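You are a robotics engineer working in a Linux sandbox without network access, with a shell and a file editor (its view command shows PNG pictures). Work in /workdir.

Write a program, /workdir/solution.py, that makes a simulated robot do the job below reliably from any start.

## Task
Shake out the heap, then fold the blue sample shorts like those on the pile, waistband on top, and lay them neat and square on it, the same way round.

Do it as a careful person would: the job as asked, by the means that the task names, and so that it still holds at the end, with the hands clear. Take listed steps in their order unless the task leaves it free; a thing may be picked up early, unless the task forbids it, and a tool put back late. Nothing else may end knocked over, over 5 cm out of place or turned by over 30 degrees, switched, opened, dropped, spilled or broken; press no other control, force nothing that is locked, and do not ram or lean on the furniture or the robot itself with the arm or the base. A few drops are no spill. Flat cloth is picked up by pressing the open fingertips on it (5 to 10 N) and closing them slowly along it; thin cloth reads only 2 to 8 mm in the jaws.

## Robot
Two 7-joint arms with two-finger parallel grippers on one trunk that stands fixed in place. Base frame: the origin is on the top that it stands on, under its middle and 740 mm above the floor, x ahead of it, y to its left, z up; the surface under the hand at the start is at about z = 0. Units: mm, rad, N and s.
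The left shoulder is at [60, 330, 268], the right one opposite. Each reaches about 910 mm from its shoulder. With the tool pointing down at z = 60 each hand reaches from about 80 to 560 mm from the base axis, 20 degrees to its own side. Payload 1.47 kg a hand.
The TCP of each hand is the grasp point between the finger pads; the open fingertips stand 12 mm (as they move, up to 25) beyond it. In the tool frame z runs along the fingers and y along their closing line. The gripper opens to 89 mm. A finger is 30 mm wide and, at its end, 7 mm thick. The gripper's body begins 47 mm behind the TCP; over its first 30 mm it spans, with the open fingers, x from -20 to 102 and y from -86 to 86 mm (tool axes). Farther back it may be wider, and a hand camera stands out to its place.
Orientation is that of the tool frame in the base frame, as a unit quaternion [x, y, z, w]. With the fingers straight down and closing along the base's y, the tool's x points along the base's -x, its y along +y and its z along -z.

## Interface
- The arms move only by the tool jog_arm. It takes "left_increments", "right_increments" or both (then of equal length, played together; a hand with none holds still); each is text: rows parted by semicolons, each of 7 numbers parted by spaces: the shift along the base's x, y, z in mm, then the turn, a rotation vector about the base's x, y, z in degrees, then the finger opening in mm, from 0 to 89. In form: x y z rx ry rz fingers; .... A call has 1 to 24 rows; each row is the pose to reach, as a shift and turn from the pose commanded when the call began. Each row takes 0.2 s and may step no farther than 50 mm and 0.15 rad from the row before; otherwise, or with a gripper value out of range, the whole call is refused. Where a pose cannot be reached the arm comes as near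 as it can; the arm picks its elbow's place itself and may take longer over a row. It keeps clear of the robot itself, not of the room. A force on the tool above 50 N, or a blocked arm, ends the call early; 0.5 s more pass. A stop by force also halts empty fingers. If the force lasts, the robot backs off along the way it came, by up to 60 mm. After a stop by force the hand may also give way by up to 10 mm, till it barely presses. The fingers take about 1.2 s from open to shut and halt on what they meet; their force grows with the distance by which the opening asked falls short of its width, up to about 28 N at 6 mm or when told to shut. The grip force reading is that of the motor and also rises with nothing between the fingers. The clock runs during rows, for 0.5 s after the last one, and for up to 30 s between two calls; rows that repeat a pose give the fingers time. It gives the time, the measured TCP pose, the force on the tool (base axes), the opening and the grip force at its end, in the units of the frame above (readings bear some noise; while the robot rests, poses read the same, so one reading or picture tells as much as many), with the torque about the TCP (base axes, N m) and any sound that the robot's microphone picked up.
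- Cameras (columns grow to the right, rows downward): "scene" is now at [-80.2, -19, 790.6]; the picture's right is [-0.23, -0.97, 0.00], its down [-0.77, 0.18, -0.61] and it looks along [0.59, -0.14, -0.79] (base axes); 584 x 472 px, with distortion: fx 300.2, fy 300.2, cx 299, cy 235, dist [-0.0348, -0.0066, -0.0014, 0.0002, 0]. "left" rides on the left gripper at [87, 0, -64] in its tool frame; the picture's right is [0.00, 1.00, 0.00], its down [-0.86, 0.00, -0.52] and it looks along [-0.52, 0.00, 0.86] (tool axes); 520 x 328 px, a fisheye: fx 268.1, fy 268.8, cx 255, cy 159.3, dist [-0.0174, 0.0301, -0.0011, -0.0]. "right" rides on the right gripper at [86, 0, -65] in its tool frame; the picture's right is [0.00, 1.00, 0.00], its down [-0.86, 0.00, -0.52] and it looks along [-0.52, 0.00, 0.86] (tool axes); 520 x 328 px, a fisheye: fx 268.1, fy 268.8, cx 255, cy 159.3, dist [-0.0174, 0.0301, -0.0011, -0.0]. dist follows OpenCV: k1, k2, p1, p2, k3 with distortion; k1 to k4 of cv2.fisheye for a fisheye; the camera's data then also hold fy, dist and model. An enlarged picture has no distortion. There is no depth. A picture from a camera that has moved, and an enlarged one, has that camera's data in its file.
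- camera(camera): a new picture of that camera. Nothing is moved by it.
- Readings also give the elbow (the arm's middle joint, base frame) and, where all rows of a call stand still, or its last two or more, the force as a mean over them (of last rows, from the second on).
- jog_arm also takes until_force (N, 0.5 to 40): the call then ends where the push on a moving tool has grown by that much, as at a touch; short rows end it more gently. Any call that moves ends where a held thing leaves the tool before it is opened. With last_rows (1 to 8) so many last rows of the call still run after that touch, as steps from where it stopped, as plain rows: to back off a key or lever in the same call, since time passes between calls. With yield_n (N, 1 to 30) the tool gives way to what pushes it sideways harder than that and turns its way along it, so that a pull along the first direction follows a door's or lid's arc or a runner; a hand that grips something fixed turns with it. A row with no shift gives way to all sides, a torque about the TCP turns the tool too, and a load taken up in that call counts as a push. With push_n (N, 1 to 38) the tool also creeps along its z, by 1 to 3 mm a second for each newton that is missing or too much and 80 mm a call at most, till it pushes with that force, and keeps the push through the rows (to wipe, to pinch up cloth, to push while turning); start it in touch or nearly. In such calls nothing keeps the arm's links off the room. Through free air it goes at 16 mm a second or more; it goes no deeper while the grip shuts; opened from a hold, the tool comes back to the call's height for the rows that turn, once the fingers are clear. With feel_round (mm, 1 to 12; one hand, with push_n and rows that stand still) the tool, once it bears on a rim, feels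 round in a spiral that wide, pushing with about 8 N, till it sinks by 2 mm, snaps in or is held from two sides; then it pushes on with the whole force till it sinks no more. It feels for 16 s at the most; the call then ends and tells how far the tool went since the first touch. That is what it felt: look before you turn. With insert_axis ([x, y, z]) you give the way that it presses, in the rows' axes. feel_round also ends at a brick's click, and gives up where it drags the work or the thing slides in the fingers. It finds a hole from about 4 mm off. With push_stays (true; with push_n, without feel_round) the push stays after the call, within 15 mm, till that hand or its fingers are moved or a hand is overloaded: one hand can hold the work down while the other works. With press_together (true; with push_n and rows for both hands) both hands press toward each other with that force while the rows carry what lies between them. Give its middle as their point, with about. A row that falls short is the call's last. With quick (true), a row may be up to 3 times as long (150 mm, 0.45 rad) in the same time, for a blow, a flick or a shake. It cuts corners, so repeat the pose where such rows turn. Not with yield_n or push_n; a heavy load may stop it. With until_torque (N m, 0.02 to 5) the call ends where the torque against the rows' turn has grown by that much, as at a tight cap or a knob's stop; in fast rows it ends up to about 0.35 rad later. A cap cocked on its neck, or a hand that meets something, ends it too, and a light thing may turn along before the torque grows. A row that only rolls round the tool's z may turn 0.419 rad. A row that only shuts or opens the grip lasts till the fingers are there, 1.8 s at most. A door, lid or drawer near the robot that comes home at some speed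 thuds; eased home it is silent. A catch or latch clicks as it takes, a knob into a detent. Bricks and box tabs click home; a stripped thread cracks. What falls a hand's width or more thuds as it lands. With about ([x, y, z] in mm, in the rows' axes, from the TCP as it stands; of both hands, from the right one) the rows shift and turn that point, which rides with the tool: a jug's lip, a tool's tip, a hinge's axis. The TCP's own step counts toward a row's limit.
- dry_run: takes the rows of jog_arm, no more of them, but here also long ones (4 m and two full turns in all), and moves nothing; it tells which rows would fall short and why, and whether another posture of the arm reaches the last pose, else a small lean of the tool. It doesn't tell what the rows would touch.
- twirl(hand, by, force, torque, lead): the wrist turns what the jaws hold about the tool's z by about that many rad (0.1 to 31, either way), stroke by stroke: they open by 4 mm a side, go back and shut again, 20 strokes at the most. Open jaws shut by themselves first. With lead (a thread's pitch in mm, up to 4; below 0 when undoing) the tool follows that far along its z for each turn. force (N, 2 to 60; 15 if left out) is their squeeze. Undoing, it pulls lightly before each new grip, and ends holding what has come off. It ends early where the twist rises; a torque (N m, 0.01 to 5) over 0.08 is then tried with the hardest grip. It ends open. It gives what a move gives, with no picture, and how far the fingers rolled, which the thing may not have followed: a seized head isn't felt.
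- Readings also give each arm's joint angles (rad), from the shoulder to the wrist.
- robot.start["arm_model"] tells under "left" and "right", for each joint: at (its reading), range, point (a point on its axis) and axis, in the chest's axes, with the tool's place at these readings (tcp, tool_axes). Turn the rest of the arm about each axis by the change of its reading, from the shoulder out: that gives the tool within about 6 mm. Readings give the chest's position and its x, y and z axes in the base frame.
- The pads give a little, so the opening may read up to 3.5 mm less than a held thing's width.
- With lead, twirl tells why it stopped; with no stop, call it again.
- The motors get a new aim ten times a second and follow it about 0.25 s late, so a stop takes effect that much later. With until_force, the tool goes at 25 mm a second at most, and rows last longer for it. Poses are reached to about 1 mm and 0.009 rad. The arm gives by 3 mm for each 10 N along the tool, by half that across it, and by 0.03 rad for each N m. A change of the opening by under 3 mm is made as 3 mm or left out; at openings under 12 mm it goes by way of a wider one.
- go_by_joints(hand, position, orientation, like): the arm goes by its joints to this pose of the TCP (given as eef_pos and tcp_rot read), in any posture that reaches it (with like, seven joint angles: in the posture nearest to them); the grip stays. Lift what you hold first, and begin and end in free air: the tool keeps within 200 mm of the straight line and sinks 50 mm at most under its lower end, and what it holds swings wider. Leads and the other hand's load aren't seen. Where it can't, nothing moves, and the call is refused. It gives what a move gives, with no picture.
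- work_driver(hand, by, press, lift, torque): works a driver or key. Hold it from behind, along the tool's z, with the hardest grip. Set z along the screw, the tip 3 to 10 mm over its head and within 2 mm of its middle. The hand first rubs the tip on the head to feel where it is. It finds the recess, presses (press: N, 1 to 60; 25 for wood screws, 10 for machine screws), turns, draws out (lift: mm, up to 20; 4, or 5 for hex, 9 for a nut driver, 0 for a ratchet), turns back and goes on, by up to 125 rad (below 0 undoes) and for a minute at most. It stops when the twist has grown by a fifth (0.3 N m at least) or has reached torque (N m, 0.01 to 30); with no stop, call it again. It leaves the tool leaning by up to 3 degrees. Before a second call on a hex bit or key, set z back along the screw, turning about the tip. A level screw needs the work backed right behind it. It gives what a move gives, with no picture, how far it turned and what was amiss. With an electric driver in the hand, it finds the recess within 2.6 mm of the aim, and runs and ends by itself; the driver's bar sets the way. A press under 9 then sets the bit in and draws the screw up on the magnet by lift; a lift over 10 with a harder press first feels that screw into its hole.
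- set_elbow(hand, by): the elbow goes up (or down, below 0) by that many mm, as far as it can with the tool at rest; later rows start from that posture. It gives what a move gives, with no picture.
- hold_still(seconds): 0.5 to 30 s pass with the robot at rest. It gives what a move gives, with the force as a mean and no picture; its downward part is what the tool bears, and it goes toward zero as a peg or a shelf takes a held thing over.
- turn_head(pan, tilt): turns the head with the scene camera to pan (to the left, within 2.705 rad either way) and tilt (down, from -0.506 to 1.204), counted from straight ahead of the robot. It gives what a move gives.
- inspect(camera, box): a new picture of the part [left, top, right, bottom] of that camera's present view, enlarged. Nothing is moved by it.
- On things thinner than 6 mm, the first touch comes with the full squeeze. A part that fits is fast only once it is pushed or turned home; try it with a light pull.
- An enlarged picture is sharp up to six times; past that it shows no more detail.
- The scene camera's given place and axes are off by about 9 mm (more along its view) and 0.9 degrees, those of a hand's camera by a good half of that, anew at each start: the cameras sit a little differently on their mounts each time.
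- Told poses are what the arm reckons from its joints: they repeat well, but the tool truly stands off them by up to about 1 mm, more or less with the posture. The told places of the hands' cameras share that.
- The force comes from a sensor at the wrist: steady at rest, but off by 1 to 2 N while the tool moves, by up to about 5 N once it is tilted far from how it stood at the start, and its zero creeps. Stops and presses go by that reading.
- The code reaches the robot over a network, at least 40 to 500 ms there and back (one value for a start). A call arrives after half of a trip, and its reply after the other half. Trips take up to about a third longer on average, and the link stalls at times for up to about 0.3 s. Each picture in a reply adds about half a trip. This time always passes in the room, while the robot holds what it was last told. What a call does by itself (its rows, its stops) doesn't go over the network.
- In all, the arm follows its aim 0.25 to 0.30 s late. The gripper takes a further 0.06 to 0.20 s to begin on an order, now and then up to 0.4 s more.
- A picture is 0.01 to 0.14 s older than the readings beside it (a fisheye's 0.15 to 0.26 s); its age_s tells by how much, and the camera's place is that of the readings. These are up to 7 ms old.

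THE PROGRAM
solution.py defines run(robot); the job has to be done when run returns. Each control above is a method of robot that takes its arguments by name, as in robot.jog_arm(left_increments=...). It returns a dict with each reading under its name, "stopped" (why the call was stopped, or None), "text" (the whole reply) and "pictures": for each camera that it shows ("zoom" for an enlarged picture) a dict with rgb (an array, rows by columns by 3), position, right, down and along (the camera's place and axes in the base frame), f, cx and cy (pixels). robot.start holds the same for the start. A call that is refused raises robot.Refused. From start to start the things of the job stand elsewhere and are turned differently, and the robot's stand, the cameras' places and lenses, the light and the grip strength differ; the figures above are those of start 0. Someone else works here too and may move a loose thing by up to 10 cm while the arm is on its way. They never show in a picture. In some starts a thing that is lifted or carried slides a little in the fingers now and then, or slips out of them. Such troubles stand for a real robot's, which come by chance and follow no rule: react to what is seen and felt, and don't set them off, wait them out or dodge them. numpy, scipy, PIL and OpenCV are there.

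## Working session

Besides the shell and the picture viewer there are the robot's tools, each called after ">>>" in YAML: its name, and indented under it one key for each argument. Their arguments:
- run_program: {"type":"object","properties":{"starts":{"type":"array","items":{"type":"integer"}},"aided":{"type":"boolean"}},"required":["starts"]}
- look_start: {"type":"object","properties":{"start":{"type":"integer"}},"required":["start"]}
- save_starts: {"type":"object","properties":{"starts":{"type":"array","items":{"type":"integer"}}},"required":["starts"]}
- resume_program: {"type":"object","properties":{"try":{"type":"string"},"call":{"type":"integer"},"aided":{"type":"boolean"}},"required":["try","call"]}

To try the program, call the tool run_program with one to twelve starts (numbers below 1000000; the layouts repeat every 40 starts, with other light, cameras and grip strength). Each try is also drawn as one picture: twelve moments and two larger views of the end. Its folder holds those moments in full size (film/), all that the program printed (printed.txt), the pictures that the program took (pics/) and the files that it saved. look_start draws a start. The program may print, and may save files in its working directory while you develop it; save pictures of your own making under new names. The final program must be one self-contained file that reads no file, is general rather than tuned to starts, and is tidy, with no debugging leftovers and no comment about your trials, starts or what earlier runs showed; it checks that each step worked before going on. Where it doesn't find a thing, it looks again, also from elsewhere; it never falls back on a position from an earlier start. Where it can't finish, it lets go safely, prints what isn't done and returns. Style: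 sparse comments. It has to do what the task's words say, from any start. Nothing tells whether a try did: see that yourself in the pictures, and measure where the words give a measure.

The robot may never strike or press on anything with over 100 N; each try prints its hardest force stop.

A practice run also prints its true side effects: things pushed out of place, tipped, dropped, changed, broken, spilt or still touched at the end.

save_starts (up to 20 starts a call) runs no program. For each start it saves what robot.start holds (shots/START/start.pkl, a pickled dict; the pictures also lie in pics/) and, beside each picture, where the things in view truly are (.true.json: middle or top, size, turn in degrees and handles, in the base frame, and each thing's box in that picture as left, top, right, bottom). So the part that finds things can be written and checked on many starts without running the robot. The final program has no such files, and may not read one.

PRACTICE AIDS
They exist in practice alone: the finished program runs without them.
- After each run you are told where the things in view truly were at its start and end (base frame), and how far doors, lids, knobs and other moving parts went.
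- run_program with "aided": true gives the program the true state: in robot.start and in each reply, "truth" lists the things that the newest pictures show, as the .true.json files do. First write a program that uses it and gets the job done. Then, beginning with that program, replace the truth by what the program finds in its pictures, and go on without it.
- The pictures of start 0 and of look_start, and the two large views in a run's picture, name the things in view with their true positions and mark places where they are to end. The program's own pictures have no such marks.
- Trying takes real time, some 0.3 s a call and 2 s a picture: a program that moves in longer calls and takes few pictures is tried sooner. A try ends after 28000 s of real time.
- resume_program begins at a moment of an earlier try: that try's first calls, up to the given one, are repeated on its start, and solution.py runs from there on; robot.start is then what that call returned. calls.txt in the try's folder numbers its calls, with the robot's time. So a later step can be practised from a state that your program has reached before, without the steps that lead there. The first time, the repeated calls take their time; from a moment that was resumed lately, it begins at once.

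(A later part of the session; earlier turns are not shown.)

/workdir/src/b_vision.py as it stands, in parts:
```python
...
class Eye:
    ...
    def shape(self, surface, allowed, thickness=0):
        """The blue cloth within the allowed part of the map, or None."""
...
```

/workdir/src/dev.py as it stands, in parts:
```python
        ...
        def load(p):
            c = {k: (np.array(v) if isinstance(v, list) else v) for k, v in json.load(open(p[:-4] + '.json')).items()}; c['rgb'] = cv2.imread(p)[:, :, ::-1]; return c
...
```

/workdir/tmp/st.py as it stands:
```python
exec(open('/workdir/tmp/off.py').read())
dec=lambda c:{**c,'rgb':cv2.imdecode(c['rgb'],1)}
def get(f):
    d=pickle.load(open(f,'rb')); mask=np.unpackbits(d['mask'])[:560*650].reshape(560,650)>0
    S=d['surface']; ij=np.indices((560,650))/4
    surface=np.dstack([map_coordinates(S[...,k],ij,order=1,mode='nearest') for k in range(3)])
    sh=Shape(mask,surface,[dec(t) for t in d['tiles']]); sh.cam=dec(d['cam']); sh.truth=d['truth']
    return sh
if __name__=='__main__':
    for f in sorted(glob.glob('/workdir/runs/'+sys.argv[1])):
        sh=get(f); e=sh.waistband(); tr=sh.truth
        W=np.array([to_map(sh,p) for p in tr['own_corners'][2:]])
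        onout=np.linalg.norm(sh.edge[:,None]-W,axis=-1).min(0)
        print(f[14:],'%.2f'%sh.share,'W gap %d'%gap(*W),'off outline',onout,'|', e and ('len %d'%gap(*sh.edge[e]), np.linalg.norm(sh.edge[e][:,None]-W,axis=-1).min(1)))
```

View /workdir/tmp/a.jpg

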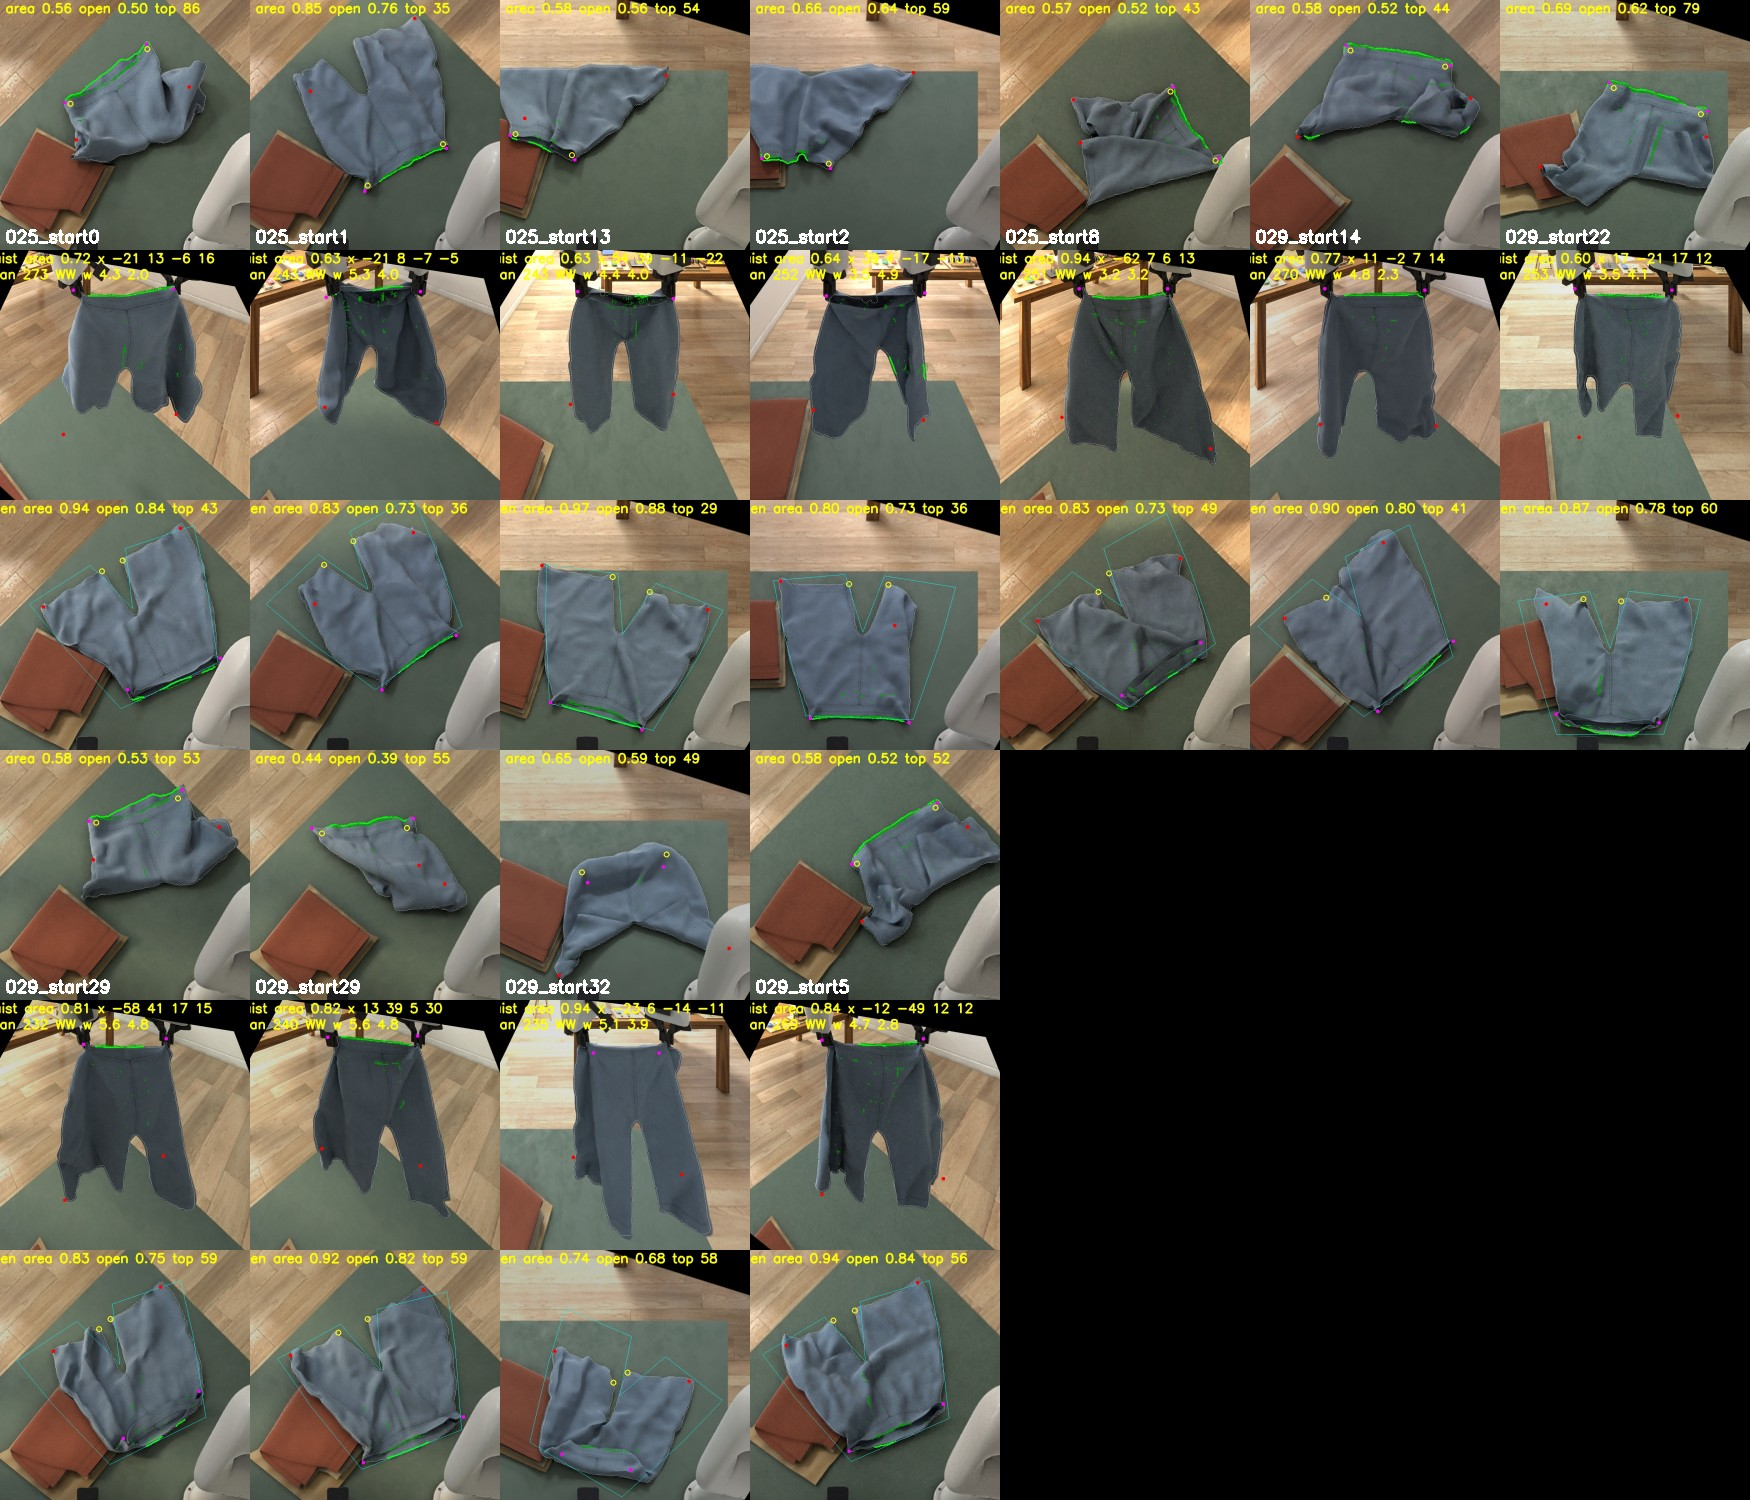

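```bash
cd /workdir; sed -n 14,62p runs/029_start11/calls.txt | cut -c1-110; grep -n -A8 -B3 "RETRY" runs/029_start27/log.txt | cut -c1-260 | grep -v truth | head -50
```

```text
14 17.6 s inspect
15 17.9 s camera
16 18.3 s inspect
17 18.6 s inspect
18 21.5 s jog_arm
19 22.9 s jog_arm
20 27.4 s jog_arm
21 28.7 s jog_arm
22 30.7 s jog_arm
23 33.6 s jog_arm
24 34.5 s jog_arm
25 39.3 s jog_arm
26 39.4 s inspect
27 39.7 s inspect
28 39.9 s inspect
29 40.1 s inspect
30 40.4 s inspect
31 43.7 s jog_arm
32 47.2 s jog_arm
33 49.3 s jog_arm
34 51.7 s jog_arm
35 51.8 s camera
36 52.1 s inspect
37 52.4 s inspect
38 52.6 s inspect
39 56.4 s jog_arm
40 57.4 s jog_arm
41 66.1 s jog_arm
42 68.8 s jog_arm
43 69.9 s jog_arm
44 72.7 s jog_arm
45 74.0 s jog_arm
46 75.1 s jog_arm
47 79.9 s jog_arm
48 80.0 s inspect
49 80.3 s inspect
50 80.5 s inspect
51 83.8 s jog_arm
52 87.8 s jog_arm
53 89.5 s jog_arm
54 91.8 s jog_arm
55 92.0 s camera
56 92.2 s inspect
57 92.5 s inspect
58 92.7 s inspect
59 96.1 s jog_arm
60 97.4 s jog_arm
61 105.8 s jog_arm
62 112.1 s jog_arm
20-l t19.7 [ 597. -184.   70.] err [-54. 189. 152.] face 19 [27. 10.] F [-2. -2. -4.] w 44.0 g 0.0 q 0.2 0.3 0.6 1.9 -0.7 0.9 1.5 el-646 41s
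21-r t19.7 [ 364. -173.   70.] err [ 87. -84. 152.] face -18 [-6. -4.] F [ 0.  0. -1.] w 44.0 g 0.0 q 0.1 -0.1 0.1 2.2 -0.0 1.2 0.5 el-153 41s
22-    ['left hand out of reach, approached as far as the arm can: row 6 (row 6: the arm would meet the other arm; short by 13.0 mm and 0.017 rad)', 'right hand out of reach, approached as far as the arm can: row 6 (row 6: the arm would meet the other arm; sho
23:RETRY a hand did not get to the cloth
24-l t20.7 [542.   4. 222.] err [8. 9. 4.] face 20 [27. 10.] F [1. 0. 0.] w 50.0 g 0.1 q 0.2 0.3 0.5 1.9 -0.7 0.9 1.5 el-647 43s
25-r t20.7 [ 451. -256.  222.] err [ 3. -2.  3.] face -18 [-6. -4.] F [0. 0. 0.] w 50.0 g 0.0 q 0.1 -0.1 0.1 2.2 -0.0 1.2 0.5 el-153 43s
26-l t22.5 [450. 420. 380.] err [-0. -0.  0.] face 13 [-0. -0.] F [0. 0. 0.] w 88.8 g 0.0 q -0.2 -0.2 -0.0 1.9 -0.0 1.5 0.0 el-590 45s
27-r t22.5 [ 640. -440.  380.] err [-0. -0. -1.] face -11 [ 3. -1.] F [1. 0. 0.] w 88.8 g 0.0 q -0.1 0.4 -0.1 1.1 0.0 1.6 -0.0 el-237 45s
28-STEP open_out after call 21 t 22.5
31-take share 0.27 cost 125 len 191 [0 0]
--
114-l t126.2 [348. -58. 520.] err [ 121.   23. -247.] face 57 [ 1. -2.] F [ 0. -0. -0.] w 3.7 g 9.7 q -0.3 0.5 1.2 1.6 -0.5 1.3 2.0 el-712 1326s
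115-r t126.2 [ 452. -342.  520.] err [-127.  151. -207.] face 12 [-24. -19.] F [ 0.  0. -0.] w 8.5 g 26.6 q 0.5 -0.2 0.0 2.0 -0.1 1.9 0.3 el-147 1326s
116-    ['left hand out of reach, approached as far as the arm can: row 3 (row 3: the arm would meet the other arm; short by 42.0 mm and 0.14 rad)']
117:RETRY the hands did not get where they should
118-l t127.8 [469. -35. 273.] err [-0.  1. -0.] face 58 [ 1. -2.] F [-0.  0.  0.] w 50.0 g 0.0 q -0.3 0.5 1.2 1.7 -0.5 1.3 2.0 el-711 1343s
119-l t129.9 [450. 420. 380.] err [-0.  0. -0.] face 13 [ 0. -0.] F [-0. -0.  0.] w 88.8 g 0.1 q -1.7 0.9 2.2 1.8 -0.8 1.9 0.7 el-778 1360s
120-arrange 0 Non [550.  40.   0.] -105.0
121-r t135.5 [ 441. -366.  520.] err [ 0. -0.  0.] face -5 [ 0. -0.] F [ 0. -0. -2.] w 8.5 g 28.0 q 0.2 -0.1 -0.3 1.3 -0.0 2.0 0.0 el-146 1403s
122-r t137.7 [ 488. -192.  260.] err [0. 0. 1.] face 18 [0. 0.] F [ 0. -0.  0.] w 8.5 g 27.3 q 0.4 -0.1 -0.1 2.0 -0.0 1.2 0.0 el-163 1423s
123-r t139.8 [537.  -8.  48.] err [-0.  0. -1.] face 34 [ 0. -0.] F [ 0. -1. -0.] w 8.5 g 27.7 q 0.6 0.6 0.0 1.8 -0.0 0.8 0.0 el-340 1446s
124-r t140.8 [550.  40.  33.] err [ 1. -0.  1.] face 37 [-0. -0.] F [ 0. -1.  3.] w 8.5 g 28.5 q 0.6 0.7 0.0 1.6 -0.0 0.8 0.0 el-371 1457s
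125-r t142.2 [551.  40.  34.] err [-1. -0. -1.] face 37 [-0. -0.] F [0. 0. 0.] w 49.6 g 0.0 q 0.6 0.7 0.0 1.6 -0.0 0.8 0.0 el-370 1469s
```

```bash
cd /workdir; grep -n -B5 "RETRY" runs/029_start8/log.txt | cut -c1-300 | grep -v truth | head -12; grep -n -B6 "RETRY a hand" runs/029_start14/log.txt | cut -c1-300 | head -10; python3 tmp/mo.py 4 420 runs/029_start14/v0[1-4]*.jpg; cat tmp/mo.py
```

```text
41-arrange 166 {'c [ 685. -155.    0.] -20.0
42-l t39.5 [286.  65. 430.] err [4. 2. 3.] face -69 [-1. -1.] F [14.  0.  8.] w 4.1 g 16.3 q 0.3 -0.4 0.4 1.8 0.2 1.7 -0.5 el-554 340s
43-r t39.5 [238. -67. 430.] err [33. -8. 11.] face 64 [ -8. -16.] F [-14.   0.  -9.] w 7.3 g 20.2 q 0.2 -0.2 0.6 1.6 0.0 2.0 -0.3 el-142 340s
44-    ['right hand out of reach, approached as far as the arm can: row 4 (row 4: the arm would meet the other arm; short by 44.0 mm and 0.105 rad)']
45:RETRY the hands did not get where they should
--
187-    ["stopped in row 7 (left hand): the force on the tool changed by as much as was asked; the commanded pose now lies on the row's line, as far along as the tool got"]
188-l t199.8 [416. 200. 519.] err [-1.  0.  1.] face -151 [-0. -0.] F [ 1. -3. -1.] w 3.5 g 28.2 q 0.9 -0.1 -0.5 1.3 -0.1 2.0 -2.2 el-627 1953s
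189-r t199.8 [ 505. -299.  519.] err [ 0. -0.  1.] face -59 [3. 0.] F [-1.  3. -1.] w 2.7 g 7.3 q -0.1 0.1 0.2 1.1 -0.0 1.9 1.1 el-193 1953s
190-l t205.0 [416. 200. 520.] err [ 0. -0. -0.] face -151 [-0. -0.] F [ 1. -4. -0.] w 3.5 g 27.4 q 0.9 -0.1 -0.5 1.3 -0.1 2.0 -2.2 el-628 1999s
191-r t205.0 [ 505. -300.  520.] err [-0.  0.  0.] face -59 [2. 0.] F [-1.  3. -1.] w 2.7 g 7.9 q -0.1 0.1 0.2 1.1 -0.0 1.9 1.1 el-193 1999s
192:RETRY the layers do not come apart
54-   truth open 0.31 top 67.0 corners [[310, -92, 20], [446, 74, 2], [417, 30, 1], [394, -95, 43]] neck [352.0, -9.0, 1.0]
55-   truth open 0.31 top 67.0 corners [[310, -92, 20], [446, 74, 2], [417, 30, 1], [394, -95, 43]] neck [352.0, -9.0, 1.0]
56-take share 0.09 cost 148 len 231 [0 0]
57-l t66.1 [278.  36.  88.] err [-44.  23.  78.] face -129 [ 0. -0.] F [ 0.  0. -0.] w 44.1 g 0.1 q 0.5 -0.5 0.5 2.6 0.3 1.0 -1.5 el-550 569s
58-r t66.1 [ 207. -113.   70.] err [ 0. 12. 47.] face -81 [-13. -20.] F [-0.  0.  0.] w 44.3 g 0.0 q 1.3 -0.2 -0.3 2.5 -0.0 1.2 2.5 el-147 569s
59-    ['left hand out of reach, approached as far as the arm can: row 1 (row 1: the arm would meet the other arm; short by 5.0 mm and 0.297 rad)']
60:RETRY a hand did not get to the cloth
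--
67-   truth open 0.31 top 67.0 corners [[310, -92, 20], [446, 74, 2], [417, 30, 1], [394, -95, 43]] neck [352.0, -9.0, 1.0]
68-   truth open 0.31 top 67.0 corners [[310, -92, 20], [446, 74, 2], [417, 30, 1], [394, -95, 43]] neck [352.0, -9.0, 1.0]
import sys, cv2, numpy as np
# usage: mo.py cols height files...
c=int(sys.argv[1]); H=int(sys.argv[2]); ims=[]
for f in sys.argv[3:]:
    im=cv2.imread(f); im=cv2.resize(im,(int(im.shape[1]*H/im.shape[0]),H),interpolation=cv2.INTER_CUBIC if H>im.shape[0] else cv2.INTER_AREA)
    cv2.putText(im,f.split('/')[-1][:-4],(3,16),0,0.55,(0,255,255),1); ims.append(im)
rows=[np.hstack(ims[i:i+c]) for i in range(0,len(ims),c)]
W=max(r.shape[1] for r in rows)
cv2.imwrite('/workdir/tmp/a.jpg',np.vstack([np.pad(r,((0,0),(0,W-r.shape[1]),(0,0))) for r in rows]),[1,90])
```

```bash
cd /workdir; ls runs/029_start14/pics | head -24 | tr '\n' ' '; python3 - <<'E'
import pickle,cv2,numpy as np
d=pickle.load(open('/workdir/runs/029_start14/v03_lie.pkl','rb'))
im=cv2.imdecode(d['cam']['rgb'],1)[...,::-1]
a=cv2.imread('/workdir/runs/029_start14/v03_lie.jpg')
b=cv2.imread('/workdir/runs/029_start14/v06_lie.jpg')
H=420
cv2.imwrite('/workdir/tmp/a.jpg',np.hstack([cv2.resize(x,(int(x.shape[1]*H/x.shape[0]),H),interpolation=cv2.INTER_AREA) for x in (im,a,b)]))
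E
```

```text
000_left.json 000_left.png 000_right.json 000_right.png 000_scene.json 000_scene.png 007_scene.json 007_scene.png 009_zoom.json 009_zoom.png 010_zoom.json 010_zoom.png 012_zoom.json 012_zoom.png 013_zoom.json 013_zoom.png 016_zoom.json 016_zoom.png 017_zoom.json 017_zoom.png 018_scene.json 018_scene.png 019_zoom.json 019_zoom.png 
```

View /workdir/tmp/a.jpg

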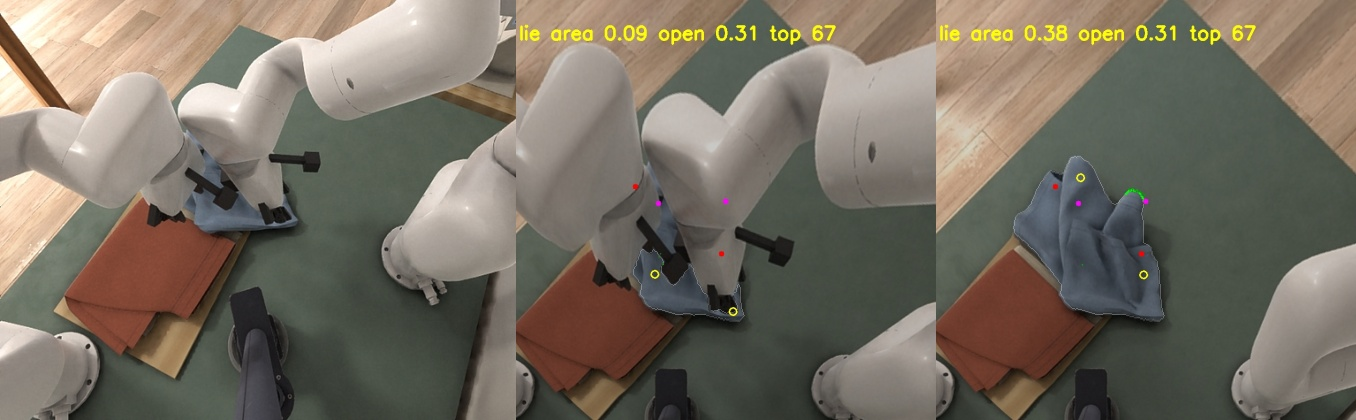

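```bash
cd /workdir; cp -r src tmp/src_029; cat tmp/ed.py; cat tmp/pol.py | head -40; cat tmp/l3.py | head -30; ls shots | wc -l
```

```text
def sub(p, pairs):
    s=open(p).read()
    for a,b in pairs:
        assert s.count(a)==1, (p, a, s.count(a))
        s=s.replace(a,b)
    open(p,'w').write(s)
exec(open('/workdir/tmp/st.py').read().split("if __name__")[0])
import builtins
def jobof(folder):
    class R: start=None
    j=Job(R); d=pickle.load(open(folder+'/job.pkl','rb'))
    class E:
        tint=d['tint']; told=d['told']; whole=staticmethod(lambda:d['cam'])
    j.eye=E; globals()['save_job']=lambda j:None; j.survey(); return j
if  __name__=='__main__':
  for folder in sorted(glob.glob('/workdir/runs/'+sys.argv[1])):
    _l=log; log=lambda *a:None; j=jobof(folder); log=_l; out=[]
    for f in sorted(glob.glob(folder+'/v*_lie.pkl')):
        sh=get(f); C=np.array([to_map(sh,p) for p in sh.truth['own_corners']])
        log=lambda *a:None; pair,spots=j.choose_hold(sh); log=_l
        d=np.linalg.norm(spots[:,None]-C,axis=-1)
        out.append('%s %.2f %s len %d'%(f[-11:-8],sh.share,' '.join('HHWW'[k.argmin()]+'%d'%k.min() for k in d),gap(*sh.edge[pair])))
    print(folder[-8:],' | '.join(out))
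exec(open('/workdir/tmp/pol.py').read().split("if  __name__")[0])
for folder,v,span in (('025_start3','v06',491),('025_start4','v15',373),('025_start4','v11',375),('025_start2','v06',560),('025_start13','v04',560)):
    j=jobof('/workdir/runs/'+folder); sh=get(f'/workdir/runs/{folder}/{v}_hang.pkl')
    j.arms.span=lambda:span; snap_shape=lambda *a,**k:None
    class Stop(Exception): pass
    orig=j.room.arrange
    def arr(options):
        needs,place=orig(options); o=place.origin[None,:2]
        print(' length',sh.cells[:,0].max(),'cloth %d pair %d'%(j.room.cost(o,place.yaw,cloth=needs['cloth'])[0],j.room.cost(o,place.yaw,pair=needs['pair'])[0]),'holds',[int(j.room.cost(o,place.yaw,holds=[h])[0]) for h in needs['holds']], 'over %.2f'%(lookup(j.room.top,place.world(needs['cloth']))<0).mean(), needs['holds'][0]['left'])
        raise Stop
    j.room.arrange=arr
    try: j.lay(sh)
    except Stop: pass
40
```

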